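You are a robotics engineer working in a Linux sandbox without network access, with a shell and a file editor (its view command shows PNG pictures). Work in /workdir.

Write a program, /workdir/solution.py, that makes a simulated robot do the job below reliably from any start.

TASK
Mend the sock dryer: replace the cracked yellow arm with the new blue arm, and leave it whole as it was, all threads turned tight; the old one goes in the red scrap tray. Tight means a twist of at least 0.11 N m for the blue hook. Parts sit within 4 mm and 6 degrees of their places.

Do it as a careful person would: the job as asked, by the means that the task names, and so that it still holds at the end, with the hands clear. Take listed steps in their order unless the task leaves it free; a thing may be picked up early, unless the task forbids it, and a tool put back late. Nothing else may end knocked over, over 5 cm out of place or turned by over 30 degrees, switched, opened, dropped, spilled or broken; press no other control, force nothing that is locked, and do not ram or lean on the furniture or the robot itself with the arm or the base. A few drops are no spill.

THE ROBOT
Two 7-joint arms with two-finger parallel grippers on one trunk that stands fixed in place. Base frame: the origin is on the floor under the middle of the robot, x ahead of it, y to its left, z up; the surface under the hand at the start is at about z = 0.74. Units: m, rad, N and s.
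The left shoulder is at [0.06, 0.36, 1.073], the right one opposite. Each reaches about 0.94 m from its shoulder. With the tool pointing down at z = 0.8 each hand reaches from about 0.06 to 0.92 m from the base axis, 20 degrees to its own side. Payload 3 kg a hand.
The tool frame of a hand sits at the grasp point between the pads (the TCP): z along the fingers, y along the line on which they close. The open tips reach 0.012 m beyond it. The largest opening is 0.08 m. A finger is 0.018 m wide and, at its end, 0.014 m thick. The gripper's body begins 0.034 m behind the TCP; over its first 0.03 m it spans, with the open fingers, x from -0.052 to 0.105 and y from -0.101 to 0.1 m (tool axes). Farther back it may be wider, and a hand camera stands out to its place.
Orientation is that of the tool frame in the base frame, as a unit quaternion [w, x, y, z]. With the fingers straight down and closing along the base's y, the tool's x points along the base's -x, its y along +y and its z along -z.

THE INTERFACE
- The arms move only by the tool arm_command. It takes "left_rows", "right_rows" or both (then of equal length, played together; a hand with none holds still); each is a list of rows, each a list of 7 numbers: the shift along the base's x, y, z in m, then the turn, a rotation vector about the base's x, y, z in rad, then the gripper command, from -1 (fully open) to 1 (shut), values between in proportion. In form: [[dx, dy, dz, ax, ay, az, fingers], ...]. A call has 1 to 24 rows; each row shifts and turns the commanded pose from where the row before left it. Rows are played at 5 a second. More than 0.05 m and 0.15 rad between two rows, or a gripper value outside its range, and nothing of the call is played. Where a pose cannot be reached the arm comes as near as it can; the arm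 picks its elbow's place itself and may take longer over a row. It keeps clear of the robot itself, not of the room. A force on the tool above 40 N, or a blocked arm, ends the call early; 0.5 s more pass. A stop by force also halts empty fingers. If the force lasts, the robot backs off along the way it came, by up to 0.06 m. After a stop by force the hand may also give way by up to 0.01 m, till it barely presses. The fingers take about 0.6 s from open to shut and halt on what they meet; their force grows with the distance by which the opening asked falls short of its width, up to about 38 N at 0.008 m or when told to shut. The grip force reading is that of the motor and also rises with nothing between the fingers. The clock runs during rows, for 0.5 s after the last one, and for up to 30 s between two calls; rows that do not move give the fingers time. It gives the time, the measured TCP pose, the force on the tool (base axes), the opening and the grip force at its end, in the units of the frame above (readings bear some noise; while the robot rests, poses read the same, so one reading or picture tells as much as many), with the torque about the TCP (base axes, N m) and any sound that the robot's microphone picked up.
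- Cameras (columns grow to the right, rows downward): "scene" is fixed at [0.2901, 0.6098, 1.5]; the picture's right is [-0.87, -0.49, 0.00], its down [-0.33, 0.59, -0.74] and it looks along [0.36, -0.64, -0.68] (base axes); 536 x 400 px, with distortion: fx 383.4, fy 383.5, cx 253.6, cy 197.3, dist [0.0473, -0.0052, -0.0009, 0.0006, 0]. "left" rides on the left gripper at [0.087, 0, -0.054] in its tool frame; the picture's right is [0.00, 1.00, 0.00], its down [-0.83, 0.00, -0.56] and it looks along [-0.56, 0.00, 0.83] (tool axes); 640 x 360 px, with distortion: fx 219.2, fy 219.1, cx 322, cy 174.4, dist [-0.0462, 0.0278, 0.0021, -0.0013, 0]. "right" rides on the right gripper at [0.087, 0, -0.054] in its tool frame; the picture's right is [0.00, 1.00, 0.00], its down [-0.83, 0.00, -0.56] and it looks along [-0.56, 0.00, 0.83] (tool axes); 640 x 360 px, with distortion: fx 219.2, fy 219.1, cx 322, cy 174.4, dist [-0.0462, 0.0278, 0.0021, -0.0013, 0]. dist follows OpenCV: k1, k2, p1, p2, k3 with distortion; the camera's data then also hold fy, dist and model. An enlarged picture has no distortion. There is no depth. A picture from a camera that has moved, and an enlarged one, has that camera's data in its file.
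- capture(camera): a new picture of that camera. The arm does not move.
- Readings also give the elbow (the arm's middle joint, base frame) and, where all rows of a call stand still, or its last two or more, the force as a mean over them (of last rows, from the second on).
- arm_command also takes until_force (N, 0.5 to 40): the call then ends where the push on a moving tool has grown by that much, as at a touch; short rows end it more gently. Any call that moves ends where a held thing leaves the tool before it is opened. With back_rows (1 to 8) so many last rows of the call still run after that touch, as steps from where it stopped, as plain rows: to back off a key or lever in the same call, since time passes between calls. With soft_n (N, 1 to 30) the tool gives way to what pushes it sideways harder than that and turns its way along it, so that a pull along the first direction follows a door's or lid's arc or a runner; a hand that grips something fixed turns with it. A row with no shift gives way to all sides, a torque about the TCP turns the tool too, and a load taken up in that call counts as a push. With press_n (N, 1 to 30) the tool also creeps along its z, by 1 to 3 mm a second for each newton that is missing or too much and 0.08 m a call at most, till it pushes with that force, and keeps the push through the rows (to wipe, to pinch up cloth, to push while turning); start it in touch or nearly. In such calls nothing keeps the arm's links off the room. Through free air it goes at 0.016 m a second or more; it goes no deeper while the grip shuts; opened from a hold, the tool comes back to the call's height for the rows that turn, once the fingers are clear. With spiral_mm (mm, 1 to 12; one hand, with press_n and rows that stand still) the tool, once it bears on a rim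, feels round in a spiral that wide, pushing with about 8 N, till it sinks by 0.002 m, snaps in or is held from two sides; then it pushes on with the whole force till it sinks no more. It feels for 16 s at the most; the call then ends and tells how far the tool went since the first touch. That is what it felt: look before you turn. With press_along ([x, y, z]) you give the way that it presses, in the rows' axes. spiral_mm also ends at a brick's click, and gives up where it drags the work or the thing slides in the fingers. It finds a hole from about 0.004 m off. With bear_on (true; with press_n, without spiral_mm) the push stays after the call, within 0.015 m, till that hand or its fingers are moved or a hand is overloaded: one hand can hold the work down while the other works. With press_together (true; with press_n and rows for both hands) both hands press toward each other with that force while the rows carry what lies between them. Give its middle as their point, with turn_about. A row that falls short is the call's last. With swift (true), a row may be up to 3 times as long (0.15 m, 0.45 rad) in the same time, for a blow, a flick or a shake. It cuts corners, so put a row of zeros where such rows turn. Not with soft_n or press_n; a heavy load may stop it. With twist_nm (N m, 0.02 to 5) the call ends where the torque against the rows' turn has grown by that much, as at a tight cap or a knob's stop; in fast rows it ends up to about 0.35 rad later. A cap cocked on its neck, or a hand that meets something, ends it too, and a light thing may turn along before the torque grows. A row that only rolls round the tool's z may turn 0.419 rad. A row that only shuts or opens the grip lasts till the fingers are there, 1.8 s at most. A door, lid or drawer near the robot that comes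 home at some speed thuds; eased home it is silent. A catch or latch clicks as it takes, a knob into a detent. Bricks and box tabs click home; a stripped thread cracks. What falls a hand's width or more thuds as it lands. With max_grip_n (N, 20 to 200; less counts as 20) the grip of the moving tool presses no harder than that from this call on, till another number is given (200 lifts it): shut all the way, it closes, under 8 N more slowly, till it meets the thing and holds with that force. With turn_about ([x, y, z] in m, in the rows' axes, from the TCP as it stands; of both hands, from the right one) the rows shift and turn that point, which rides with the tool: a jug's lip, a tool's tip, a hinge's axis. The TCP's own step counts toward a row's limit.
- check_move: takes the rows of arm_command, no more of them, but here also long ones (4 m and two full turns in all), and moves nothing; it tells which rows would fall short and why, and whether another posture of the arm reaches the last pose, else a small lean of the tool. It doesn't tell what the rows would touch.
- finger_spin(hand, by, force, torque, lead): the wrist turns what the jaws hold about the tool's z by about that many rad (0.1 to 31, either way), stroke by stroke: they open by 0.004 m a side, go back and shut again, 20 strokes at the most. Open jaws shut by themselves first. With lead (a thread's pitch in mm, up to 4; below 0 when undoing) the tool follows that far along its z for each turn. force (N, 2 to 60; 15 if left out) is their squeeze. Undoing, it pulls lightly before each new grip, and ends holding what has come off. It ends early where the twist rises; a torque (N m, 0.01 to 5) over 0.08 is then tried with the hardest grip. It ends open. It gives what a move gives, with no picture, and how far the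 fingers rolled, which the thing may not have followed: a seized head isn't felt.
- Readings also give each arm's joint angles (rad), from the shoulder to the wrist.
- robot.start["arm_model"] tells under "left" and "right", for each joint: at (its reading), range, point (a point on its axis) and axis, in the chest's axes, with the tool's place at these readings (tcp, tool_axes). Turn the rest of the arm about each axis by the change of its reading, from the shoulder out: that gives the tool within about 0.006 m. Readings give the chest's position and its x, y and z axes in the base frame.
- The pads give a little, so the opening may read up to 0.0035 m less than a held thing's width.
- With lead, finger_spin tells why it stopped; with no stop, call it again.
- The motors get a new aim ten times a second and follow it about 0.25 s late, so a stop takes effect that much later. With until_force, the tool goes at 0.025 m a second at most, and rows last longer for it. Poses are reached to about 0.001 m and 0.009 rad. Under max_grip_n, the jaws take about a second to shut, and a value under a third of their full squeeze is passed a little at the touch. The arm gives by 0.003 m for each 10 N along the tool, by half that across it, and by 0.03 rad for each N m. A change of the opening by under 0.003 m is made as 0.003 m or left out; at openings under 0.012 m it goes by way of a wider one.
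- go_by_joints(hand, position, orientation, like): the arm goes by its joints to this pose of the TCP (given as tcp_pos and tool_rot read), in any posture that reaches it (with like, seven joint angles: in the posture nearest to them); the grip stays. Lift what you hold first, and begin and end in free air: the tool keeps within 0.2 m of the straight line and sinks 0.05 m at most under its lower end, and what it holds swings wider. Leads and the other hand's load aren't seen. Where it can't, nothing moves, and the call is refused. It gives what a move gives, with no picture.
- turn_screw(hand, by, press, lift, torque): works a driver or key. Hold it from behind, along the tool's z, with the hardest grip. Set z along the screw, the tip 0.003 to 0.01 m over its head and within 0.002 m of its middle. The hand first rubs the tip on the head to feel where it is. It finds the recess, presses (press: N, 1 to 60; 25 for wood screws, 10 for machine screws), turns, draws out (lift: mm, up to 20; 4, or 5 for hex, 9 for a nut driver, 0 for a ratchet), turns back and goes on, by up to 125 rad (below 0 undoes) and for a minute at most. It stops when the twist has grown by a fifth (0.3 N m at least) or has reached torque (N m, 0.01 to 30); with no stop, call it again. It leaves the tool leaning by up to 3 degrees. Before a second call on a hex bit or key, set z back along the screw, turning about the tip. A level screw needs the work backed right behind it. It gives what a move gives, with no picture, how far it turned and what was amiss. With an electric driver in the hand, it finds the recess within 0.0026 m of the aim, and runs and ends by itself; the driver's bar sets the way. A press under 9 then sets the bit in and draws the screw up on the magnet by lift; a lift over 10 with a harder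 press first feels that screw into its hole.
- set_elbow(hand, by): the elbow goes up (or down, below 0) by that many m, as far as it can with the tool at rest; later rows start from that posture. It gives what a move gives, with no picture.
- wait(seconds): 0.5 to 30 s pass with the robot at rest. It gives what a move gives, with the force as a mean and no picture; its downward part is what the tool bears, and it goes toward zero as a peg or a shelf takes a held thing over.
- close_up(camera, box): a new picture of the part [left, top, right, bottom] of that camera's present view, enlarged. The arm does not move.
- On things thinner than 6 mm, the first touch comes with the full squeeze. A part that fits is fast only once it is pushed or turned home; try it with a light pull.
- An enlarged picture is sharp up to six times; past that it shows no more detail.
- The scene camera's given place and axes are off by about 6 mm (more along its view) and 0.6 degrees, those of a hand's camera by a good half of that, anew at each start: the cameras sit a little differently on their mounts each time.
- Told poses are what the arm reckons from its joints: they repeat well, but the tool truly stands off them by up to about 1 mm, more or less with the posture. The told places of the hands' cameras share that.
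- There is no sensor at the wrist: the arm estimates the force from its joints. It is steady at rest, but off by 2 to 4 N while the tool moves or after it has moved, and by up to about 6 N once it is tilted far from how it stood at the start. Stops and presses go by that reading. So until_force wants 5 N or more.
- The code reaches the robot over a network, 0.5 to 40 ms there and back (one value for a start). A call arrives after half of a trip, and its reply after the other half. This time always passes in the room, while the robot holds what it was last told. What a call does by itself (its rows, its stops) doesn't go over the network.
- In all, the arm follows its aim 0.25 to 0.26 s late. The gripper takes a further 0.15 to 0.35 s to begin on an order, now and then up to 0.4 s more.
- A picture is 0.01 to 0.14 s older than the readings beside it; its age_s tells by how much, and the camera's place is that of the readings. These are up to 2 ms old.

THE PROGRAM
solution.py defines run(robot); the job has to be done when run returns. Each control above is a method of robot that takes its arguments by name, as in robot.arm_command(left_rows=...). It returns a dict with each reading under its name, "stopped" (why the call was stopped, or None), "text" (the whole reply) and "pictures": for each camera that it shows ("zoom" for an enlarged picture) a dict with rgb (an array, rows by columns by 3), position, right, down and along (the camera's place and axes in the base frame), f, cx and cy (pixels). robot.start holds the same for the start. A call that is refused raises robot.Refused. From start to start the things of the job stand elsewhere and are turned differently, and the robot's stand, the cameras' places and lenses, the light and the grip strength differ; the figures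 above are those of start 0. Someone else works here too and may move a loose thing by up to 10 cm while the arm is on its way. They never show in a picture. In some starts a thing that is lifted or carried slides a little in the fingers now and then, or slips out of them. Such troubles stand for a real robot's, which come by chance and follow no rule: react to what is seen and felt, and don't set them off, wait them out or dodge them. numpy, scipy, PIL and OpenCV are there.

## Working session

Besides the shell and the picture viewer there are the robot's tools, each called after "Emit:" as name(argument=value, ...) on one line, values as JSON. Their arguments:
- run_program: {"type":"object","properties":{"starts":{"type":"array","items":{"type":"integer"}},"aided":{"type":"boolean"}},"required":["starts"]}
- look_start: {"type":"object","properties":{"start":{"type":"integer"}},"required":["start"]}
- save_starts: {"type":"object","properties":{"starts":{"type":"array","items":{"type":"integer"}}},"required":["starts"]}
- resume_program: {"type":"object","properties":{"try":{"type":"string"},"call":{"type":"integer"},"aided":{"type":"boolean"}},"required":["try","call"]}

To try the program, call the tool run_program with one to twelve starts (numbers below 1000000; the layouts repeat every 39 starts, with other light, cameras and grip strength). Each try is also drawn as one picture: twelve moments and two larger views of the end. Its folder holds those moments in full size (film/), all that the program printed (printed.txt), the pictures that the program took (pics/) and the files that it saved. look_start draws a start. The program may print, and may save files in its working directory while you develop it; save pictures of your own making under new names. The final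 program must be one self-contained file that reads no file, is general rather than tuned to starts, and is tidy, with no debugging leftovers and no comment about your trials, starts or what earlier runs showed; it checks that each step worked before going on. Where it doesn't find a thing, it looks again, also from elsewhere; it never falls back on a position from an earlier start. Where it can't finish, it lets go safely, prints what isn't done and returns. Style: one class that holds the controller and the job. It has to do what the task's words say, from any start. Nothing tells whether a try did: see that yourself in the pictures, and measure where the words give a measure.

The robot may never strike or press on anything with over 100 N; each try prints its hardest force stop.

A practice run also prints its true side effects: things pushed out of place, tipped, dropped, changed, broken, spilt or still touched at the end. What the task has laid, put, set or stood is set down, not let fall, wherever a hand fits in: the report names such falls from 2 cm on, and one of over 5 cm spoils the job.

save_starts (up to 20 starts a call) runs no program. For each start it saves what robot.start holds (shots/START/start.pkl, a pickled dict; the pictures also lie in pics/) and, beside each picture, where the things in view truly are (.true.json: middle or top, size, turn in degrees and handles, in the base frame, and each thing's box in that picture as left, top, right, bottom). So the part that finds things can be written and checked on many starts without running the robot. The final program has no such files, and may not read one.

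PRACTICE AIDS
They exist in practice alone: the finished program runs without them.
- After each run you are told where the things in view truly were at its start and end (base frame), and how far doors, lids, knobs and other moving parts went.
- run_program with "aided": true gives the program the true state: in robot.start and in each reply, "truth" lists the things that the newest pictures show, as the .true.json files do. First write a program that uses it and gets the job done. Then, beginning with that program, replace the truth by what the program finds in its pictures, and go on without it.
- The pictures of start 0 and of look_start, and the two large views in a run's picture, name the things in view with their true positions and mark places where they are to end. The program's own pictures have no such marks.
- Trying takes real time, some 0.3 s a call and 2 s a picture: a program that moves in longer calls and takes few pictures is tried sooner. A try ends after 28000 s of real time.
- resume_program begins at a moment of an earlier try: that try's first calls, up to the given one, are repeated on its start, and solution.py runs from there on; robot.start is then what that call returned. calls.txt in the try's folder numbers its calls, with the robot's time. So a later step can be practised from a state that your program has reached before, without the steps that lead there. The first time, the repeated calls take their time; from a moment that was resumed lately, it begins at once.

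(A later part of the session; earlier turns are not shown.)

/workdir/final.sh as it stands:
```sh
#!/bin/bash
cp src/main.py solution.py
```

```bash
cd /workdir && sed -n 1300,1800p src/main.py
```

```text
        self.measure_grip(giver)
        self.travel(taker, withdrawn(self.everything()[name] @ grip[0], 0.12))
        self.pick_up(taker, name, grip)
        self.let_go(giver)
        self.move(giver, withdrawn(self.tool(giver), 0.07))
        return True

    def fetch(self, name, aim, user):
        """Get a part into a hand that can bring it to its destination (see choose_grip); returns the hand."""
        for _ in range(8):
            hand = self.holder(name)
            if hand is None:
                choice = self.choose_grip(name, aim)
                if choice is None:
                    self.rake_out(name)
                    continue
                hand, grip = choice
                self.work_with(hand)
                self.pick_up(hand, name, grip)
                if name != "hook" or not self.on_stud(hand, self.everything()[name]):
                    self.draw_out(hand, 0.045 if self.tool(hand)[2, 3] > self.table + 0.05 else 0.015)
            self.work_with(hand)
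            if aim(hand, self.held[hand][1]) is not None:
                return hand
            if not self.hand_over(hand, aim):
                self.put_aside(hand, user)
                self.locate(user, name)
        raise RuntimeError(f"the {name} could not be taken the right way")

    def fetch_for(self, name, seat):
        """Get a part into a hand that can lower it into its seat, which is given in the dryer's frame."""
        def aim(hand, in_hand):
            tool = self.dryer[hand] @ seat @ inv(in_hand)
            return tool if tilt(tool @ self.DOWN) < 0.35 and self.can_reach(hand, tool, raised(tool, 0.06)) else None

        return self.fetch(name, aim, self.hub_hand())

    def line_up(self, hand, seat, height):
        """Bring the held part to this height over its seat, which is given in the dryer's frame."""
        def tool(dryer, lift):
            return self.holding(hand, raised(dryer @ seat, height + lift))

        self.carry(hand, tool(self.dryer[hand], 0.018))
        self.measure_grip(hand)
        self.move(hand, tool(self.dryer[hand], 0.012), 0.02)
        self.settle(hand, tool(self.measure_dryer(hand), 0), self.held[hand][1][:3, 3])

    def height_over(self, hand, seat):
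        return (self.tool(hand) @ self.held[hand][1])[2, 3] - (self.dryer[hand] @ seat)[2, 3]

    def find_socket(self, hand):
        """Dip the new arm's tenon into the slot a little too far out, and slide it to the slot's inner end."""
        seat = self.slot()
        for aside in (0, 0.0008, -0.0008):
            self.line_up(hand, seat @ frame((0.003, aside, 0)), 0.044)
            self.feel(hand, raised(self.tool(hand), 0.032 - self.height_over(hand, seat)), 5, 0.0015)
            self.measure_grip(hand)
            if self.height_over(hand, seat) < 0.035:
                self.feel(hand, frame(-0.005 * self.dryer[hand][:3, 0]) @ self.tool(hand), 5, 0.0005)
                return
            self.draw_out(hand, 0.02)
        raise RuntimeError("the new arm's tenon missed its slot")

    def let_down(self, hand, seat):
        """Lower the held part into its seat, feeling for the stud if need be; if it stops short, lift it again."""
        name, start = self.held[hand][0], self.tool(hand)[2, 3]
        goal = raised(self.tool(hand), -self.height_over(hand, seat) - 0.003)
        self.feel(hand, goal, 6)
        if name == "new arm" and self.height_over(hand, seat) > 0.0005:
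            self.feel(hand, goal, 12)
        elif self.height_over(hand, seat) > 0.003:
            self.play(hand, [np.zeros(6)] * 6, press_n=8, spiral_mm=3)
            self.check_grip(hand)
        if self.height_over(hand, seat) > 0.003:
            self.draw_out(hand, start + 0.02 - self.tool(hand)[2, 3])
            raise RuntimeError(f"the {name} did not go into its seat")

    # ------------------------------------------------------------------ raking

    def clear_cells(self, relief, points):
        """The map cells to which points, given about the origin, can be shifted without meeting anything."""
        clear, tops = np.ones(relief.shape, bool), np.ceil((relief - self.table) / 0.002 - 0.01) * 0.002
        for top in np.unique(tops)[1:]:
            footprint = np.zeros((121, 121), np.float32)
            columns, rows = (points[points[:, 2] < self.table + top, :2] / self.CELL + 60).round().astype(int).T
            footprint[rows, columns] = 1
            clear &= cv2.filter2D(np.float32(tops == top), -1, footprint) < 0.5
        return clear

    def pushed(self, hand, name, level, pusher, tracks):
        """How a part slides when a round pusher of this radius follows each track at this level.

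        Yields, step by step, the part's middle and turn for each track, and whether it is jammed.
        """
        points = apply(self.pose[name], filling(self.pieces(name)))
        middle = points[:, :2].mean(0)
        inertia = points[:, :2].var(0).sum()
        columns, rows = ((points[points[:, 2] > level, :2] - middle) * 1000 + 170).round().astype(int).T
        empty = np.ones((341, 341), bool)
        empty[rows, columns] = False
        nearness = cv2.GaussianBlur(np.maximum(0.06 - ndimage.distance_transform_edt(empty) / 1000, 0), (0, 0), 1)
        uphill = np.gradient(nearness, axis=1) + 1j * np.gradient(nearness, axis=0)
        place, turn = np.full(len(tracks), complex(*middle)), np.zeros(len(tracks))

        def contact(disc, radius):
            local = (disc - place) * np.exp(-1j * turn)
            pixels = np.c_[local.real, local.imag] * 1000 + 170
            way = self.sample(uphill, pixels)
            return np.maximum(self.sample(nearness, pixels) + radius - 0.06, 0), way / (abs(way) + 1e-9), local

        dryer = self.dryer[hand]
        posts = [(complex(*apply(dryer, peg.mean(0))[:2]), 0.006) for peg in self.sound_arms(self.PEGS[1::2])]
        posts = [post for post in posts + [(complex(*dryer[:2, 3]), 0.042)] if contact(*post)[0][0] < 0.002]
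        for at in tracks.T:
            for disc in [(at, pusher)] + posts:
                depth, way, local = contact(*disc)
                lever = (local.conj() * way).imag
                slide = depth / (1 + lever ** 2 / inertia)
                place, turn = place + slide * way * np.exp(1j * turn), turn + slide * lever / inertia
            yield np.c_[place.real, place.imag], turn, contact(at, pusher)[0] > 0.004

    def plan_stroke(self, hand, rake, in_hand, name):
        """The straight stroke of an upright rake that best brings a part into the open, or None.

        Returns the rake's poses at its two ends and the pose at which the part is expected.
        """
        pose, hub = self.pose[name], self.dryer[hand][:2, 3]
        level = self.table + (0.01 if name == "lid" and tilt(pose) < 0.2 else 0.004)
        tip, radius = self.RAKES[rake]
        yaws = np.arange(24) * np.pi / 12
        stances = [frame((0, 0, level), (0, 0, yaw)) @ frame(-np.array(tip)) for yaw in yaws]
        body = np.vstack([filling(self.pieces(rake)), apply(inv(in_hand), self.gripper(0.01))])
        reliefs = self.relief(hand, [rake]), self.relief(hand, [rake, name])
        lands, passes = (np.array([self.clear_cells(relief, apply(stance, body)) for stance in stances])
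                         for relief in reliefs)
        middle = apply(pose, filling(self.pieces(name)))[:, :2].mean(0)
        for number, stance in enumerate(stances):
            lands[number] &= self.can_reach(hand, frame(np.r_[middle, 0]) @ stance @ inv(in_hand))
        size = 21 if name.endswith("arm") else 12
        starts = self.cells(middle).round() + lattice((-size, size), (-size, size), step=1)
        ways = np.exp(1j * np.arange(16) * np.pi / 8)
        tracks = (starts @ (1, 1j))[:, None, None] + ways[:, None] * np.arange(50) * 0.6
        columns, rows = tracks.real.round().astype(int), tracks.imag.round().astype(int)
        lengths = np.array([(np.cumprod(free[rows, columns], axis=2) * land[rows[..., :1], columns[..., :1]]).sum(2)
                            for land, free in zip(lands, passes)]).reshape(len(yaws), -1)
        tracks = tracks.reshape(-1, 50) * self.CELL + complex(*self.map_corner)
        gap = self.clearance(reliefs[1] < self.table + 0.002)
        room = self.clearance(cv2.morphologyEx(np.uint8(self.bare > 0), cv2.MORPH_CLOSE, np.ones((41, 41))))

        def worth(places):
            cells = self.cells(places)
            return (np.minimum(self.sample(gap, cells), 0.11) + 0.4 * np.minimum(norm(places - hub, axis=-1), 0.21)
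                    - 3 * np.maximum(0.055 - self.sample(room, cells), 0))

        going, longest = np.ones(len(tracks), bool), lengths.max(0)
        gains, ends = np.zeros(len(tracks)), np.zeros((len(tracks), 4))
        for step, (places, turns, jammed) in enumerate(self.pushed(hand, name, level, radius, tracks)):
            going &= ~jammed & (step < longest)
            gain = worth(places) - worth(middle) - 0.0001 * step
            better = going & (gain > gains)
            gains[better], ends[better] = gain[better], np.c_[places, turns, np.full(len(turns), step)][better]
        near = ndimage.uniform_filter(gains.reshape(2 * size + 1, 2 * size + 1, -1), (3, 3, 1)).ravel()
        for best in np.argsort(-np.minimum(gains, 2 * near) - 2 * near)[:200]:
            *place, turn, step = ends[best]
            for number in np.argsort(-lengths[:, best], kind="stable")[:3]:
                stroke = [frame((at.real, at.imag, 0)) @ stances[number] for at in tracks[best, [0, int(step)]]]
                tools = [end @ inv(in_hand) for end in stroke]
                if (gains[best] > 0.012 and lengths[number, best] > step
                        and self.can_reach(hand, *tools, raised(tools[0], 0.1))):
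                    return *stroke, frame((*place, 0), (0, 0, turn)) @ frame((*-middle, 0)) @ pose
        return None

    def draw_rake(self, hand, name):
        """Make one stroke with the held rake; False if there is none that would help."""
        stroke = self.plan_stroke(hand, *self.held[hand], name)
        if stroke is None:
            return False
        start, end, expected = stroke
        self.carry(hand, self.holding(hand, raised(start, 0.1)))
        self.measure_grip(hand)
        self.settle(hand, self.holding(hand, raised(start, 0.09)))
        short = self.feel(hand, self.holding(hand, start), 6)
        if short < 0.006:
            self.feel(hand, self.holding(hand, raised(end, short)), 7)
            self.pose[name] = expected
        self.draw_out(hand, 0.09)
        return True

    def rake_out(self, name):
        """Draw a part that no hand can get at from under the dryer, with the hook or the old arm for a rake."""
        hub = self.dryer[self.hub_hand()]
        rakes = [rake for rake in self.RAKES
                 if rake != name and norm((self.pose[rake] - hub)[:2, 3]) > 0.1 and self.choose_grip(rake)]
        hands = sorted(self.SIDE, key=lambda hand: self.stretch(hand, self.pose[name]))
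        rake, raker = next(((rake, hand) for rake in rakes for hand in hands
                            if self.plan_stroke(hand, rake, inv(self.top_grips(rake)[0][0]), name)), (None, None))
        if rake is None:
            raise LookupError(f"neither hand can get at the {name}")
        try:
            self.locate(self.nearest_hand(self.pose[rake]), rake)
            self.fetch(rake, lambda hand, in_hand: in_hand if hand == raker and in_hand[2, 2] < -0.9 else None, raker)
            for _ in range(6):
                if not self.draw_rake(raker, name):
                    break
                self.locate(raker, name)
                if self.choose_grip(name):
                    break
        except RuntimeError as trouble:
            print(f"Trouble: {trouble}.")
        self.bring(rake, *((self.take_off, self.is_aside) if rake == "hook" else (self.scrap, self.is_scrapped)))
        self.locate(raker, name)

    # ------------------------------------------------------------------ the thread

    def on_stud(self, hand, pose):
        """Whether the lid or the hook, at this pose, is on the hub's stud."""
        place = (inv(self.dryer[hand]) @ pose)[:3, 3]
        return norm(place[:2]) < 0.006 and -0.008 < place[2] < 0.03 and tilt(pose) < 0.3

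    def turn_hook(self, hand, angle, rate, **options):
        """Turn the held hook about the stud, rising or sinking with its thread."""
        axis, start = frame(self.dryer[hand][:3, 3]), self.tool(hand)
        turns = np.linspace(0, angle, int(np.ceil(abs(angle) / rate)) + 1)[1:]
        stopped = self.follow(hand, [axis @ frame((0, 0, self.PITCH * turn / (2 * np.pi)), (0, 0, turn))
                                     @ inv(axis) @ start for turn in turns], **options)
        self.undone += self.roll(hand, self.tool(hand)) - self.roll(hand, start)
        self.check_grip(hand)
        return stopped

    def stroke(self, hand, way):
        """The size of the next stroke in this direction: up to a quarter turn past the wrist's middle."""
        return min(np.pi, np.pi / 2 - way * self.roll(hand, self.tool(hand)))

    def regrip(self, hand, swing):
        """Open wide, swing the hand by this angle and grip the hook on the stud again."""
        self.forget(hand)
        self.set_opening(hand, 0.08)
        lift = self.LID_HEIGHT + self.PITCH * max(self.undone, 0) / (2 * np.pi)
        hook = self.pose["hook"] = frame(apply(self.dryer[hand], (0, 0, lift)), (0, 0, heading(self.pose["hook"])))
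        to_axis = np.r_[hook[:2, 3] - self.tool(hand)[:2, 3], 0, 0, 0, 0]
        if self.play(hand, [to_axis, np.zeros(6)] + [np.array([0, 0, 0, 0, 0, swing / 8])] * 8):
            raise RuntimeError("the fingers touched the hook")
        grip = min(self.top_grips("hook"), key=lambda grip: norm((hook @ grip[0] - self.tool(hand))[:3, :3]))
        self.move(hand, hook @ grip[0])
        if not self.close_on(hand, "hook", hook, grip):
            raise RuntimeError("the fingers missed the hook")

    def is_fast(self, hand):
        """Try the held hook with a light pull."""
        before = self.tool(hand)[2, 3]
        self.play(hand, [np.array([0, 0, 0.0015, 0, 0, 0])] * 2)
        self.check_grip(hand)
        if self.tool(hand)[2, 3] - before > 0.0011:
            return False
        self.play(hand, [np.array([0, 0, -0.0015, 0, 0, 0])] * 2)
        return True

    def unscrew(self, hand):
        """Turn the held hook until it comes off."""
        self.tight = False
        for _ in range(30):
            if self.stroke(hand, 1) > 0.2 and self.turn_hook(hand, self.stroke(hand, 1), 0.14):
                self.let_go(hand)
                raise RuntimeError("the hook could not be turned")
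            if not self.is_fast(hand):
                self.draw_out(hand, 0.02)
                self.thread = max(self.thread, self.undone)
                return
            self.regrip(hand, -np.pi)
        raise LookupError("the hook does not come off")

    def start_thread(self, hand):
        """Press the hook lightly on the stud and turn it until the thread holds it."""
        self.undone = self.thread - np.pi / 2
        if self.stroke(hand, -1) < 1.2:
            self.regrip(hand, np.pi)
        self.turn_hook(hand, -self.stroke(hand, -1), 0.14, press_n=4)
        if not self.is_fast(hand):
            self.draw_out(hand, 0.02)
            raise RuntimeError("the hook's thread did not take")

    def twist(self, hand, readings):
        """The torque about the vertical that the resting hand bears, as a mean of so many readings."""
        total = 0.0
        for _ in range(readings):
            self.play(hand, [np.zeros(6)])
            total += self.now[hand + "_moment"][2]
        return total / readings

    def is_pried(self, hand, by=0.0015):
        """Whether the hook levers the jaws apart, which takes about twice the twist that is asked for."""
        return self.opening(hand) > self.width[hand] + by

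    def tighten(self, hand):
        """Creep on until the hook is tight and, if that takes little more, faces as it did; False if it is loose."""
        twists = []
        for step in range(20):
            twists.append(self.twist(hand, 1))
            twist, pried = np.mean(twists[-3:]), self.is_pried(hand)
            ahead = heading(inv(self.dryer[hand] @ self.hook_seat) @ self.everything()["hook"])
            if pried or twist > 0.8 or (step > 1 and twist > 0.5 and not 0.0 < ahead < 0.5):
                twist = self.twist(hand, 4)
                self.forget(hand)
                self.set_opening(hand, 0.03)
                self.tight = twist - self.twist(hand, 4) > (0.11 if pried else 0.25)
                self.move(hand, withdrawn(self.tool(hand), 0.05), 0.02)
                return True
            if step >= 7 and np.mean(twists[-5:]) < 0.2 and not self.is_pried(hand, 0.0003):
                break
            self.turn_hook(hand, -0.035, 0.02)
        return False

    def screw_on(self, hand):
        """Turn the held hook down its thread until it is tight, and let it go."""
        for _ in range(40):
            if self.stroke(hand, -1) < 0.2:
                self.regrip(hand, np.pi)
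            swift = min(self.undone - 1.2 * np.pi, self.stroke(hand, -1))
            if swift > 0.1:
                stopped = self.turn_hook(hand, -swift, 0.14, twist_nm=0.5)
            else:
                stopped = self.turn_hook(hand, -self.stroke(hand, -1), 0.07, twist_nm=0.3)
            if (stopped or self.is_pried(hand) or self.now[hand + "_moment"][2] > 0.45) and self.tighten(hand):
                return
            if self.undone < -4 * np.pi:
                break
        self.let_go(hand)
        raise RuntimeError("the hook does not come tight")

    # ------------------------------------------------------------------ the job

    def hub_hand(self):
        return self.nearest_hand(self.dryer["left"])

    def is_aside(self, hand, name):
        """Whether a part is down on the table."""
        return apply(self.pose[name], np.vstack(self.pieces(name)))[:, 2].min() < self.table + 0.02

    def is_scrapped(self, hand, name):
        """Whether the old arm lies within the tray's rim."""
        self.locate(hand, "tray")
        corners = apply(inv(self.pose["tray"]) @ self.pose[name], np.vstack(self.pieces(name)))
        return (np.abs(corners) < (0.111, 0.073, 0.03)).all()

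    def seat(self, name):
        """Where a part belongs, in the dryer's frame."""
        return {"new arm": self.slot(0, self.ARM_SAG), "lid": np.eye(4), "hook": self.hook_seat}[name]

    def is_fitted(self, hand, name):
        """Whether a close look shows a part in its seat, and the hook has been turned tight."""
        seat = self.dryer[hand] @ self.seat(name)
        if name != "new arm":
            seat = frame(seat[:3, 3], (0, 0, heading(self.pose[name])))
        corners = np.vstack(self.THINGS[name][1])
        if norm(apply(seat, corners) - apply(self.pose[name], corners), axis=1).max() > 0.012:
            return False
        pose, share = self.examine(hand, name, seat, (0.002, 0.002, 0.002, 0.01, 0.01, 0.03 if name != "lid" else 1e-4))
        if not self.is_match(name, share) or norm(apply(seat, corners) - apply(pose, corners), axis=1).mean() > 0.0035:
            return False
        self.pose[name] = seat
        return name != "hook" or self.tight

    def take_off(self, name):
        """Take the hook or the lid off the dryer and stand it on the table."""
        def aim(hand, in_hand):
            pose = self.everything()[name]
            return pose if hand == self.hub_hand() or not self.on_stud(hand, pose) else None

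        hand = self.fetch(name, aim, self.hub_hand())
        pose = self.everything()[name]
        if name == "hook" and self.on_stud(hand, pose):
            if self.hook_seat is None:
                self.hook_seat = frame((0, 0, self.LID_HEIGHT), (0, 0, heading(inv(self.dryer[hand]) @ pose)))
            self.unscrew(hand)
        self.put_aside(hand, self.hub_hand())

    def scrap(self, name):
        """Lay the old arm in the tray, after a last look at where that stands."""
        hand = self.fetch(name, self.tray_place, self.nearest_hand(self.pose["tray"]))
        for _ in range(3):
            place = self.tray_place(hand, self.held[hand][1])
            if place is None:
                break
            self.hover(hand, place)
            before = self.pose["tray"]
            seen, share = self.glance(hand, "tray", before)
            if not self.is_match("tray", share):
                self.locate(hand, "tray")
                continue
            self.pose["tray"] = self.grounded(hand, "tray", seen)
            if norm(seen[:2, 3] - before[:2, 3]) < 0.008:
                return self.put_down(hand, place)
        raise RuntimeError("the hand did not get over the tray")

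    def fit_arm(self, name):
        """Let the new arm into its slot."""
        hand = self.fetch_for(name, self.slot())
        self.find_socket(hand)
        self.let_down(hand, self.slot())
        self.let_go(hand)

    def fit_lid(self, name):
        """Let the lid down over the stud."""
        hand = self.fetch_for(name, self.seat(name))
        self.line_up(hand, self.seat(name), 0.043)
        self.let_down(hand, self.seat(name))
        self.let_go(hand)

    def fit_hook(self, name):
        """Screw the hook on, starting it so that it will face as it did when it is tight."""
        seat = self.seat(name) @ frame((0, 0, 0.005), (0, 0, 0.35))
        hand = self.hub_hand()
        if name in self.pose and self.on_stud(hand, self.pose[name]):
            hand = self.fetch(name, lambda taker, _: seat if taker == hand else None, hand)
            if self.is_fast(hand):
                return self.screw_on(hand)
            self.draw_out(hand, 0.02)
        hand = self.fetch_for(name, seat)
        self.line_up(hand, seat, 0.02)
        self.let_down(hand, seat)
        self.start_thread(hand)
        self.screw_on(hand)

    def bring(self, name, action, is_done):
        """Repeat an action on a part until a fresh look shows that it has worked."""
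        for turn in range(8):
            try:
                if not self.holder(name):
                    hand = self.hub_hand() if name in ("hook", "lid") else self.nearest_hand(self.pose[name])
                    self.locate(hand, name)
                    if is_done(hand, name):
                        return
                if turn < 7:
                    action(name)
            except (RuntimeError, self.robot.Refused) as trouble:
                print(f"Trouble: {trouble}.")
        raise RuntimeError(f"too much went wrong with the {name}")

    def withdraw(self):
        """Put down whatever is held and take both hands clear."""
        for hand in sorted(self.SIDE, key=lambda hand: hand in self.held):
            try:
                if hand in self.held:
                    self.put_aside(hand, hand)
                self.park(hand)
            except (RuntimeError, self.robot.Refused) as trouble:
                print(f"The {hand} hand could not be taken clear: {trouble}.")

    def run(self):
        steps = [("take off the hook", "hook", self.take_off, self.is_aside),
                 ("take off the lid", "lid", self.take_off, self.is_aside),
                 ("scrap the old arm", "old arm", self.scrap, self.is_scrapped),
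                 ("fit the new arm", "new arm", self.fit_arm, self.is_fitted),
                 ("put the lid back", "lid", self.fit_lid, self.is_fitted),
                 ("screw the hook tight", "hook", self.fit_hook, self.is_fitted)]
        try:
            self.survey()
            for hand in sorted(self.SIDE, key=lambda hand: hand == self.hub_hand()):
                self.calibrate(hand)
            while steps:
                self.bring(*steps[0][1:])
                steps.pop(0)
            print("The dryer is mended and the old arm is in the tray.")
        except (RuntimeError, LookupError, self.robot.Refused) as trouble:
            print(f"Giving up: {trouble}. Not done: {', '.join(step[0] for step in steps)}.")
        self.withdraw()


def run(robot):
    DryerRepair(robot).run()
```

```bash
cd /workdir && cp src/main.py src/main_035.py && ./final.sh && diff solution.py src/main.py && echo same; cat dev.sh dd.sh; cat dev.py
```

```text
same
#!/bin/bash
# usage: dev.sh [DRAW] [extra.py]
{ cat src/main.py; echo; echo "DRAW=${1:-0}"; cat dev.py; [ -n "$2" ] && cat $2; } > solution.py
python3 -c "import ast;ast.parse(open('solution.py').read())"
#!/bin/bash
# dd.sh DRAW SEED 'dict'
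{ echo "SEED=$2; DROPS=$3"; cat drop.py; } > /tmp/drop_extra.py; ./dev.sh $1 /tmp/drop_extra.py


# ======== development hooks (never part of the final file) ========
import functools, time, pickle, traceback
_LOG = open('log.txt', 'w')
_depth = [0]
_J = [None]
def L(*a):
    t = _J[0].now['time'] if _J[0] else 0
    print(f"{t:6.1f} #{_N[0]:<4}" + '  ' * _depth[0], *a, file=_LOG, flush=True)
_N = [0]
def P(T):
    if T is None: return 'None'
    return f"[{T[0,3]*1e3:.1f} {T[1,3]*1e3:.1f} {T[2,3]*1e3:.1f} | {' '.join('%.1f'%v for v in Rotation.from_matrix(T[:3,:3]).as_euler('ZYX',degrees=True))}]"
def F(x):
    if isinstance(x, np.ndarray) and x.shape == (4, 4): return P(x)
    if isinstance(x, np.ndarray): return str(x.round(4)) if x.size < 13 else f'arr{x.shape}'
    if isinstance(x, (float, np.floating)): return f'{x:.4f}'
    if isinstance(x, dict): return 'view'
    if callable(x): return 'f'
    if isinstance(x, (tuple, list)): return '(' + ', '.join(F(v) for v in x) + ')' if len(x) < 7 else f'list{len(x)}'
    return str(x)
def _state(j, hand):
    n = j.now
    return f"tcp {P(j.tool(hand) @ j.DOWN)} F{n[hand+'_contact_force']} M{n[hand+'_moment']} op {n[hand+'_opening']}"
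def _trace(name, state=False, args=True, head=True):
    f = getattr(DryerRepair, name)
    @functools.wraps(f)
    def g(self, *a, **k):
        desc = name + '(' + (', '.join(F(v) for v in a) if args else '') + ')'
        if head: L('>', desc)
        _depth[0] += head
        try: r = f(self, *a, **k)
        except Exception as e:
            _depth[0] -= head; L('!', name, repr(e)); raise
        _depth[0] -= head
        if r is not None or state or not head:
            L('<', name if head else desc, '=', F(r), _state(self, a[0]) if state else '')
        return r
    setattr(DryerRepair, name, g)
for n in 'take_off scrap fit_arm fit_lid fit_hook survey calibrate locate hunt pick_up put_aside put_down line_up find_socket let_down unscrew start_thread screw_on tighten hand_over fetch withdraw rake_out draw_rake'.split(): _trace(n)
for n in 'feel settle turn_hook is_fast regrip let_go twist tip_over'.split(): _trace(n, state=True, head=False)
for n in 'measure_dryer glance recognise free_place choose_grip plan_stroke is_scrapped is_fitted'.split(): _trace(n, args=False, head=False)
_trace('examine', args=False, head=False)
def _after(name, fn):
    f = getattr(DryerRepair, name)
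    def g(self, *a, **k):
        pre = (dict(self.dryer), dict(self.held))
        r = f(self, *a, **k); fn(self, pre, *a); return r
    setattr(DryerRepair, name, g)
_after('solve_mount', lambda j, pre, h, *a: L('mount', h, P(inv(j.told_mount[h]) @ j.mount[h]), 'dryer', P(j.dryer[h])))
_after('measure_grip', lambda j, pre, h: L('grip change(tool frame)', P(j.held[h][1] @ inv(pre[1][h][1])), 'now', P(j.tool(h) @ j.held[h][1])))
_fit = DryerRepair.fit
_K = [0]
def _fit2(self, models, poses, doubt, reach=0.008):
    x, shares = _fit(self, models, poses, doubt, reach)
    if DRAW in (1, 3):
        for (view, pieces, colour, hiders), pose, sh in zip(models, poses(x), shares):
            im = np.clip(view['rgb'], 0, 255).astype(np.uint8).copy()
            pts, nrm = self.outline(view, pose, pieces, hiders)
            for u in self.pixels(view, apply(pose, pts)):
                cv2.circle(im, tuple(int(v) for v in u * 8), 7, (0, 255, 0), -1, cv2.LINE_AA, 3)
            cv2.putText(im, f'{sh:.2f}', (5, 350), 0, 0.6, (255, 0, 0), 2)
            cv2.imwrite(f'fit_{_N[0]:03d}_{_K[0]:03d}.jpg', im[..., ::-1]); _K[0] += 1
    return x, shares
DryerRepair.fit = _fit2
class _Spy:
    def __init__(s, r): s._r = r; s.start = r.start; s.Refused = r.Refused; s.last = {}
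    def __getattr__(s, n):
        f = getattr(s._r, n)
        def g(**k):
            _N[0] += 1
            try: r = f(**k)
            except s.Refused as e:
                L('REFUSED', n, str(e)[:200]); raise
            if r.get('stopped'): L('STOP', r['stopped'][:90])
            if DRAW > 1 and n == 'arm_command':
                h = 'left' if 'left_rows' in k else 'right'
                L('      .', len(k[h + '_rows']), (np.sum(k[h + '_rows'], 0)[:3] * 1e3).round(1), '->', (np.array(r[h + '_tcp_pos']) * 1e3).round(1), r[h + '_contact_force'], r[h + '_moment'], r[h + '_opening'], h[0], np.round(r[h + '_joint angles'], 2).tolist())
            if DRAW > 1 and n == 'go_by_joints':
                h = k['hand']; L('      . J', np.round(k['position'], 3), '->', (np.array(r[h + '_tcp_pos']) * 1e3).round(1), h[0], np.round(r[h + '_joint angles'], 2).tolist())
            extra = [l for l in r['text'].split('\n') if l and not l.startswith(('left_', 'right_', 'time', 'chest', 'stopped in', 'stops so far', 'right joints', 'left joints'))]
            if extra and n not in ('capture', 'close_up'): L('TEXT', extra)
            if n in ('capture', 'close_up') and r.get('truth'):
                tr = r['truth'] if isinstance(r['truth'], list) else r['truth']['things']
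                for t in tr:
                    if 'centre' not in t: continue
                    key = t['name']; val = (t['centre'], t['yaw'], t.get('tilt'))
                    old = s.last.setdefault(key, [])
                    if val not in (old if key == 'blue arm' else old[-1:]):
                        old.append(val); L('   TRUTH', key, *val)
            return r
        return g
def run(robot):
    t0 = time.process_time()
    j = _J[0] = DryerRepair(_Spy(robot))
    try: j.run()
    except Exception as e:
        L(traceback.format_exc()); print('CRASH', repr(e))
    L('cpu', time.process_time() - t0)
```

Emit:
run_program(starts=[100,101,102,103])

```text
start 100: the program ran to its end; ended at 565 s after 358 calls; force stops 0; side effects: none; picture: runs/036_start100/film.png
truly, at the start (base frame, m): blue arm middle [0.68, -0.145, 0.785], turned -90.0 degrees; blue arm middle [0.762, -0.097, 0.785], turned -30.0 degrees; blue arm middle [0.762, -0.003, 0.785], turned 30.0 degrees; blue arm middle [0.68, 0.045, 0.785], turned 90.0 degrees; blue arm middle [0.673, -0.38, 0.797], turned 0.0 degrees; blue arm middle [0.598, -0.097, 0.785], turned -150.0 degrees; hub lid middle [0.68, -0.05, 0.83], turned -90.0 degrees; blue hook middle [0.68, -0.05, 0.882], turned -90.0 degrees; cracked yellow arm middle [0.598, -0.003, 0.785], turned 150.0 degrees; scrap tray top [0.68, 0.29, 0.744], turned -90.0 degrees; red scrap tray middle [0.68, 0.29, 0.755], turned -90.0 degrees
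truly, at the end (base frame, m): blue arm middle [0.68, -0.145, 0.785], turned -90.0 degrees; blue arm middle [0.762, -0.097, 0.785], turned -30.0 degrees; blue arm middle [0.762, -0.003, 0.785], turned 30.0 degrees; blue arm middle [0.68, 0.045, 0.785], turned 90.0 degrees; blue arm middle [0.598, -0.002, 0.785], turned 150.0 degrees; blue arm middle [0.598, -0.097, 0.785], turned -150.0 degrees; hub lid middle [0.68, -0.05, 0.83], turned -85.0 degrees; blue hook middle [0.68, -0.05, 0.882], turned -92.0 degrees; cracked yellow arm middle [0.675, 0.259, 0.749], turned 175.0 degrees; scrap tray top [0.68, 0.29, 0.744], turned -90.0 degrees
The dryer is mended and the old arm is in the tray.

start 101: the program ran to its end; ended at 598 s after 377 calls; force stops 0; side effects: none; picture: runs/036_start101/film.png
truly, at the start (base frame, m): blue arm middle [0.73, -0.245, 0.785], turned -90.0 degrees; blue arm middle [0.812, -0.197, 0.785], turned -30.0 degrees; blue arm middle [0.812, -0.103, 0.785], turned 30.0 degrees; blue arm middle [0.73, -0.055, 0.785], turned 90.0 degrees; blue arm middle [0.723, -0.48, 0.797], turned 0.0 degrees; blue arm middle [0.648, -0.197, 0.785], turned -150.0 degrees; hub lid middle [0.73, -0.15, 0.83], turned -90.0 degrees; blue hook middle [0.73, -0.15, 0.882], turned -90.0 degrees; cracked yellow arm middle [0.648, -0.103, 0.785], turned 150.0 degrees; scrap tray top [0.73, 0.19, 0.744], turned -90.0 degrees
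truly, at the end (base frame, m): blue arm middle [0.73, -0.245, 0.785], turned -90.0 degrees; blue arm middle [0.812, -0.197, 0.785], turned -30.0 degrees; blue arm middle [0.812, -0.103, 0.785], turned 30.0 degrees; blue arm middle [0.73, -0.055, 0.785], turned 90.0 degrees; blue arm middle [0.648, -0.102, 0.785], turned 150.0 degrees; blue arm middle [0.648, -0.197, 0.785], turned -150.0 degrees; hub lid middle [0.731, -0.15, 0.83], turned -86.0 degrees; blue hook middle [0.73, -0.15, 0.882], turned -88.0 degrees; cracked yellow arm middle [0.722, 0.157, 0.749], turned 179.0 degrees; scrap tray top [0.73, 0.19, 0.744], turned -90.0 degrees
Trouble: the lid slipped out of the right hand.
The dryer is mended and the old arm is in the tray.

start 102: the program ran to its end; ended at 562 s after 348 calls; force stops 0; side effects: none; picture: runs/036_start102/film.png
truly, at the start (base frame, m): blue arm middle [0.68, -0.145, 0.785], turned -90.0 degrees; blue arm middle [0.762, -0.097, 0.785], turned -30.0 degrees; blue arm middle [0.762, -0.003, 0.785], turned 30.0 degrees; blue arm middle [0.68, 0.044, 0.785], turned 90.0 degrees; blue arm middle [0.673, -0.38, 0.797], turned 0.0 degrees; blue arm middle [0.598, -0.097, 0.785], turned -150.0 degrees; hub lid middle [0.68, -0.05, 0.83], turned -90.0 degrees; blue hook middle [0.68, -0.05, 0.882], turned -90.0 degrees; cracked yellow arm middle [0.598, -0.003, 0.785], turned 150.0 degrees; scrap tray top [0.68, 0.29, 0.744], turned -90.0 degrees
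truly, at the end (base frame, m): blue arm middle [0.68, -0.145, 0.785], turned -90.0 degrees; blue arm middle [0.762, -0.097, 0.785], turned -30.0 degrees; blue arm middle [0.762, -0.003, 0.785], turned 30.0 degrees; blue arm middle [0.68, 0.044, 0.785], turned 90.0 degrees; blue arm middle [0.598, -0.003, 0.785], turned 150.0 degrees; blue arm middle [0.598, -0.097, 0.785], turned -150.0 degrees; hub lid middle [0.68, -0.051, 0.83], turned -90.0 degrees; blue hook middle [0.68, -0.05, 0.882], turned -94.0 degrees; cracked yellow arm middle [0.673, 0.255, 0.749], turned 175.0 degrees; scrap tray top [0.68, 0.29, 0.744], turned -90.0 degrees
The dryer is mended and the old arm is in the tray.

start 103: the program ran to its end; ended at 587 s after 373 calls; force stops 0; side effects: none; picture: runs/036_start103/film.png
truly, at the start (base frame, m): blue arm middle [0.68, -0.145, 0.785], turned -90.0 degrees; blue arm middle [0.762, -0.097, 0.785], turned -30.0 degrees; blue arm middle [0.762, -0.003, 0.785], turned 30.0 degrees; blue arm middle [0.68, 0.044, 0.785], turned 90.0 degrees; blue arm middle [0.673, -0.38, 0.797], turned 0.0 degrees; blue arm middle [0.598, -0.097, 0.785], turned -150.0 degrees; hub lid middle [0.68, -0.05, 0.83], turned -90.0 degrees; blue hook middle [0.68, -0.05, 0.882], turned -90.0 degrees; cracked yellow arm middle [0.598, -0.003, 0.785], turned 150.0 degrees; scrap tray top [0.68, 0.29, 0.744], turned -90.0 degrees
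truly, at the end (base frame, m): blue arm middle [0.68, -0.145, 0.785], turned -90.0 degrees; blue arm middle [0.762, -0.097, 0.785], turned -30.0 degrees; blue arm middle [0.762, -0.003, 0.785], turned 30.0 degrees; blue arm middle [0.68, 0.044, 0.785], turned 90.0 degrees; blue arm middle [0.598, -0.002, 0.785], turned 150.0 degrees; blue arm middle [0.598, -0.097, 0.785], turned -150.0 degrees; hub lid middle [0.68, -0.05, 0.83], turned -91.0 degrees; blue hook middle [0.68, -0.05, 0.882], turned -87.0 degrees; cracked yellow arm middle [0.676, 0.258, 0.749], turned 179.0 degrees; scrap tray top [0.68, 0.29, 0.744], turned -90.0 degrees
Trouble: the new arm did not go into its seat.
The dryer is mended and the old arm is in the tray.
```

View /workdir/runs/036_start101/film.png

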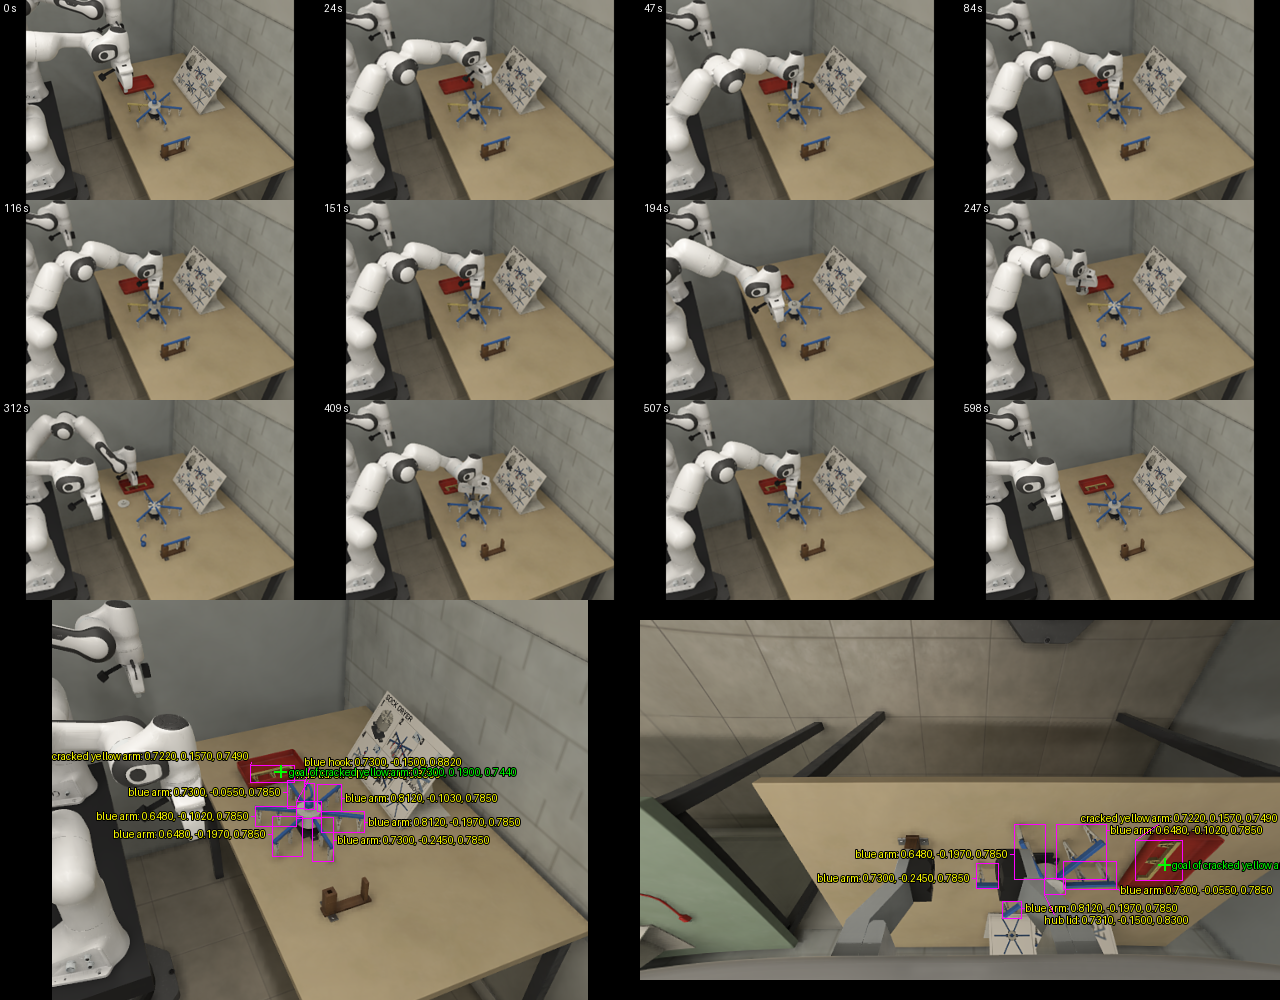

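```bash
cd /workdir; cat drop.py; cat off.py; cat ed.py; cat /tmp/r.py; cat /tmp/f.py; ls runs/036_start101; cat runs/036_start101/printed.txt
```

```text
# ---- induced drops: DROPS = {step number: probability}
import os
_rng = [None]; _step = [-1]; _armed = [False]
_bring = DryerRepair.bring
def _bring2(self, *a):
    if _rng[0] is None: _rng[0] = np.random.default_rng(int(abs(self.robot.start['left_tcp_pos'][0] * 1e4)) + SEED)
    step = {'take_off': 0 if a[0] == 'hook' else 1, 'scrap': 2, 'fit_arm': 3, 'fit_lid': 4, 'fit_hook': 5}[a[1].__name__]
    if step > _step[0]:
        _step[0] = step
        _armed[0] = a[0] if _rng[0].random() < DROPS.get(step, 0) else False
    return _bring(self, *a)
DryerRepair.bring = _bring2
_carry = DryerRepair.carry
def _carry2(self, hand, goal):
    if _armed[0] != self.held[hand][0] or norm(goal[:2, 3] - self.tool(hand)[:2, 3]) < 0.08: return _carry(self, hand, goal)
    _armed[0] = False
    def play(hand, steps, **o):
        del self.play
        k = int(_rng[0].integers(0, len(steps) - 1))
        if SEED >= 100:
            r = norm(self.tool(hand)[:2, 3] + np.cumsum(steps, 0)[:, :2] - self.dryer[hand][:2, 3], axis=1)
            ks = np.nonzero((r > 0.03) & (r < 0.16))[0]
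            if len(ks): k = int(_rng[0].choice(ks))
        op = float(1 - (self.width[hand] + 0.014) / 0.04)
        rows = [[*map(float, s), 1.0 if i < k else op] for i, s in enumerate((list(steps) + [np.zeros(6)] * 3)[:k + 3])] + [[0.] * 6 + [op]] + [[0.] * 6 + [1.0]] * 3
        for i in range(0, len(rows), 24): self.now = self.robot.arm_command(**{hand + '_rows': rows[i:i + 24]})
        name, ih = self.held[hand]
        L('DROP', name, f'row {k}/{len(steps)} at', P(inv(frame(self.dryer[hand][:3, 3] - (0, 0, .081))) @ self.tool(hand) @ ih), 'hub', self.dryer[hand][:2, 3].round(3))
        return None
    self.play = play
    return _carry(self, hand, goal)
DryerRepair.carry = _carry2
"""offline helpers: a job object from a saved start, views from saved pictures"""
import pickle,sys,json,numpy as np,cv2,importlib
sys.path.insert(0,'src')
from main import *
np.set_printoptions(precision=4,suppress=True,linewidth=200)
class R: pass
def P(T):
    return 'None' if T is None else f"[{T[0,3]*1e3:.1f} {T[1,3]*1e3:.1f} {T[2,3]*1e3:.1f} | {' '.join('%.1f'%v for v in Rotation.from_matrix(T[:3,:3]).as_euler('ZYX',degrees=True))}]"
def U(x,y,z,a,b,c): return frame(np.array([x,y,z])/1e3,Rotation.from_euler('ZYX',[a,b,c],degrees=True).as_matrix())
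def job(s):
    r=R(); r.start=pickle.load(open(f'shots/{s}/start.pkl','rb')); return DryerRepair(r)
def pic(path):
    p=json.load(open(path+'.json')); p['rgb']=cv2.imread(path+'.png')[...,::-1].copy(); return p
def draw(j,view,pose,pieces,hiders=(),k=1):
    im=np.clip(view['rgb'],0,255).astype(np.uint8).copy()
    im=cv2.resize(im,None,fx=k,fy=k,interpolation=cv2.INTER_CUBIC)
    T=inv(j.camera(view))@pose
    pts,_=j.outline(view,T,pieces,j.in_the_way(view,hiders))
    for u in j.pixels(view,apply(T,pts)): cv2.circle(im,tuple(int(v) for v in ((u+.5)*k-.5)*8),8,(0,255,0),-1,cv2.LINE_AA,3)
    return im[...,::-1]
import re,glob
def from_run(run):
    s=int(run.split('start')[1]); j=job(s)
    for h in ('right','left'): j.note(j.view(h,j.robot.start['pictures'][h]))
    for l in open(f'runs/{run}/log.txt'):
        m=re.search(r'mount (\w+) \[(.*?)\] dryer \[(.*?)\]',l)
        if m:
            f=lambda t:U(*[float(v) for v in t.replace('|',' ').split()])
            h=m[1]; j.mount[h]=j.told_mount[h]@f(m[2]); j.dryer[h]=f(m[3]); j.table=j.dryer[h][2,3]-j.HUB_HEIGHT; j.note_parts(j.dryer[h])
    return j
def wides(run):
    return [p[:-4] for p in sorted(glob.glob(f'runs/{run}/pics/*.png')) if ('left' in p or 'right' in p) and '000_' not in p]
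class Ed:
    def __init__(s,p='src/main.py'): s.p=p; s.s=open(p).read()
    def rep(s,a,b,n=1):
        assert s.s.count(a)==n,(s.s.count(a),a)
        s.s=s.s.replace(a,b)
    def fn(s,name,text):
        """replace a method"""
        import re
        a=s.s.index(f'    def {name}(')
        m=re.compile(r'\n\n(    def |    @|    # ---|\ndef )').search(s.s,a)
        s.s=s.s[:a]+text.strip('\n')+s.s[m.start():]
    def save(s): open(s.p,'w').write(s.s)
from off import *
import time,sys
from multiprocessing import Pool
def setup(run):
    j=from_run(run)
    j.bare[:]=-1
    hub=j.dryer['right'][:3,3]
    pl=j.map_corner+j.CELL*np.dstack(np.mgrid[:j.CELLS,:j.CELLS][::-1])
    j.bare[(pl[...,0]>hub[0]-.25)&(pl[...,0]<hub[0]+.17)&(abs(pl[...,1]-hub[1])<.6)]=3
    j.rack=frame(hub+(-.007-.0785,-.33,.011)); j.pose['tray']=frame(hub+(0,.34,-.081))
    return j,hub
def trial(a):
    run,name,seed=a
    j,hub=setup(run); rng=np.random.default_rng(seed)
    j.pose['old arm']=frame(hub+(.07,.33,-.072),(0,0,np.pi))@frame(turn=(np.pi/2,0,0))
    j.pose['hook']=frame(hub+(-.155,-.215,-.081)); j.pose['lid']=frame(hub+(-.157,.18,-.081))
    if name!='new arm': j.pose['new arm']=j.dryer['right']@j.slot(0,j.ARM_SAG)
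    if name=='hook': j.pose['lid']=j.dryer['right']
    corners=np.vstack(j.pieces(name))
    for _ in range(500):
        roll={'lid':rng.choice([0,0,np.pi]),'hook':rng.choice([1.74,-1.74])}.get(name,rng.choice([1,-1])*np.pi/2)
        T=frame(turn=(0,0,rng.uniform(0,6.3)))@frame(turn=(roll,0,0))
        c=apply(T,corners); r=rng.uniform(.07,.17); an=np.radians(rng.uniform(100,310))
        T=frame(np.r_[hub[:2]+r*np.array([np.cos(an),np.sin(an)])-middle_of([c])[:2],j.table-c[:,2].min()])@T
        pts=apply(T,filling(j.pieces(name))); hi=pts[pts[:,2]>j.table+.0085,:2]
        pegs=np.array([apply(j.dryer['right']@j.slot(k),p.mean(0))[:2] for k in range(name=='new arm',6) for p in j.PEGS[1::2]])
        if norm(hi[:,None]-pegs,axis=2).min()>.006 and norm(pts[:,:2]-hub[:2],axis=1).min()>.045: break
    j.pose[name]=T
    s=f'{run} {name} roll {roll:.1f} r {r:.3f} an {np.degrees(an):.0f}: '
    t0=time.process_time()
    if j.choose_grip(name): return s+'grip'
    hands=sorted(j.SIDE,key=lambda h:j.stretch(h,T))
    rake,hand=next(((rk,h) for rk in j.RAKES if rk!=name for h in hands if j.plan_stroke(h,rk,inv(j.top_grips(rk)[0][0]),name)),(None,None))
    if not rake: return s+'NO PLAN'
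    s+=f'{rake} {hand} '; j.pose.pop(rake)
    for k in range(6):
        st=j.plan_stroke(hand,rake,inv(j.top_grips(rake)[0][0]),name)
        if st is None: return s+'STUCK'
        j.pose[name]=st[2]; s+=f'[{norm((st[1]-st[0])[:3,3])*1e3:.0f}->{norm(j.centred(name,st[2])[:2,3]-hub[:2])*1e3:.0f}]'
        if j.choose_grip(name): return s+f' ok {time.process_time()-t0:.0f}s'
    return s+'FAIL'
if __name__=='__main__':
    cv2.setNumThreads(1)
    names=sys.argv[1].split(','); n=int(sys.argv[2])
    jobs=[(['032_start0','032_start15','032_start13'][k%3],nm,k) for nm in names for k in range(n)]
    with Pool(4) as p:
        for s in p.imap(trial,jobs): print(s,flush=True)
import sys; sys.path.insert(0,'/tmp')
from r import *
for run in ('032_start0','032_start15','032_start13'):
  for at,tl in (((-.157,.18),0),((.05,-.21),0),((-.15,-.15),0.49),((-.19,0),0.49)):
    j,hub=setup(run)
    j.pose['old arm']=frame(hub+(.07,.33,-.072),(0,0,np.pi))@frame(turn=(np.pi/2,0,0))
    j.pose['hook']=frame(hub+(-.2,-.3,-.081)); j.pose['new arm']=j.dryer['right']@j.slot(0,j.ARM_SAG)
    T=frame(turn=(0,0,1.0))@frame(turn=(np.pi+tl,0,0)); c=apply(T,np.vstack(j.LID))
    j.pose['lid']=T=frame(np.r_[hub[:2]+at,j.table-c[:,2].min()])@T
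    def aim(hand,in_hand):
        tool=j.dryer[hand]@inv(in_hand)
        return tool if tilt(tool@j.DOWN)<.35 and j.can_reach(hand,tool,raised(tool,.06)) else None
    t0=time.process_time(); ch=j.choose_grip('lid',aim)
    if not ch: print(run,at,'none'); continue
    m=j.meeting(ch[0],'lid',*ch[1],aim)
    print(run,at,tl,ch[0],P(T@ch[1][0]@j.DOWN),'| meet',m and (P(m[0]@ch[1][0]@j.DOWN),P(m[0]@m[1][0]@j.DOWN)),f'{time.process_time()-t0:.0f}s',flush=True)
calls.txt
film
film.png
pics
printed.txt
solution.py
Trouble: the lid slipped out of the right hand.
The dryer is mended and the old arm is in the tray.
```

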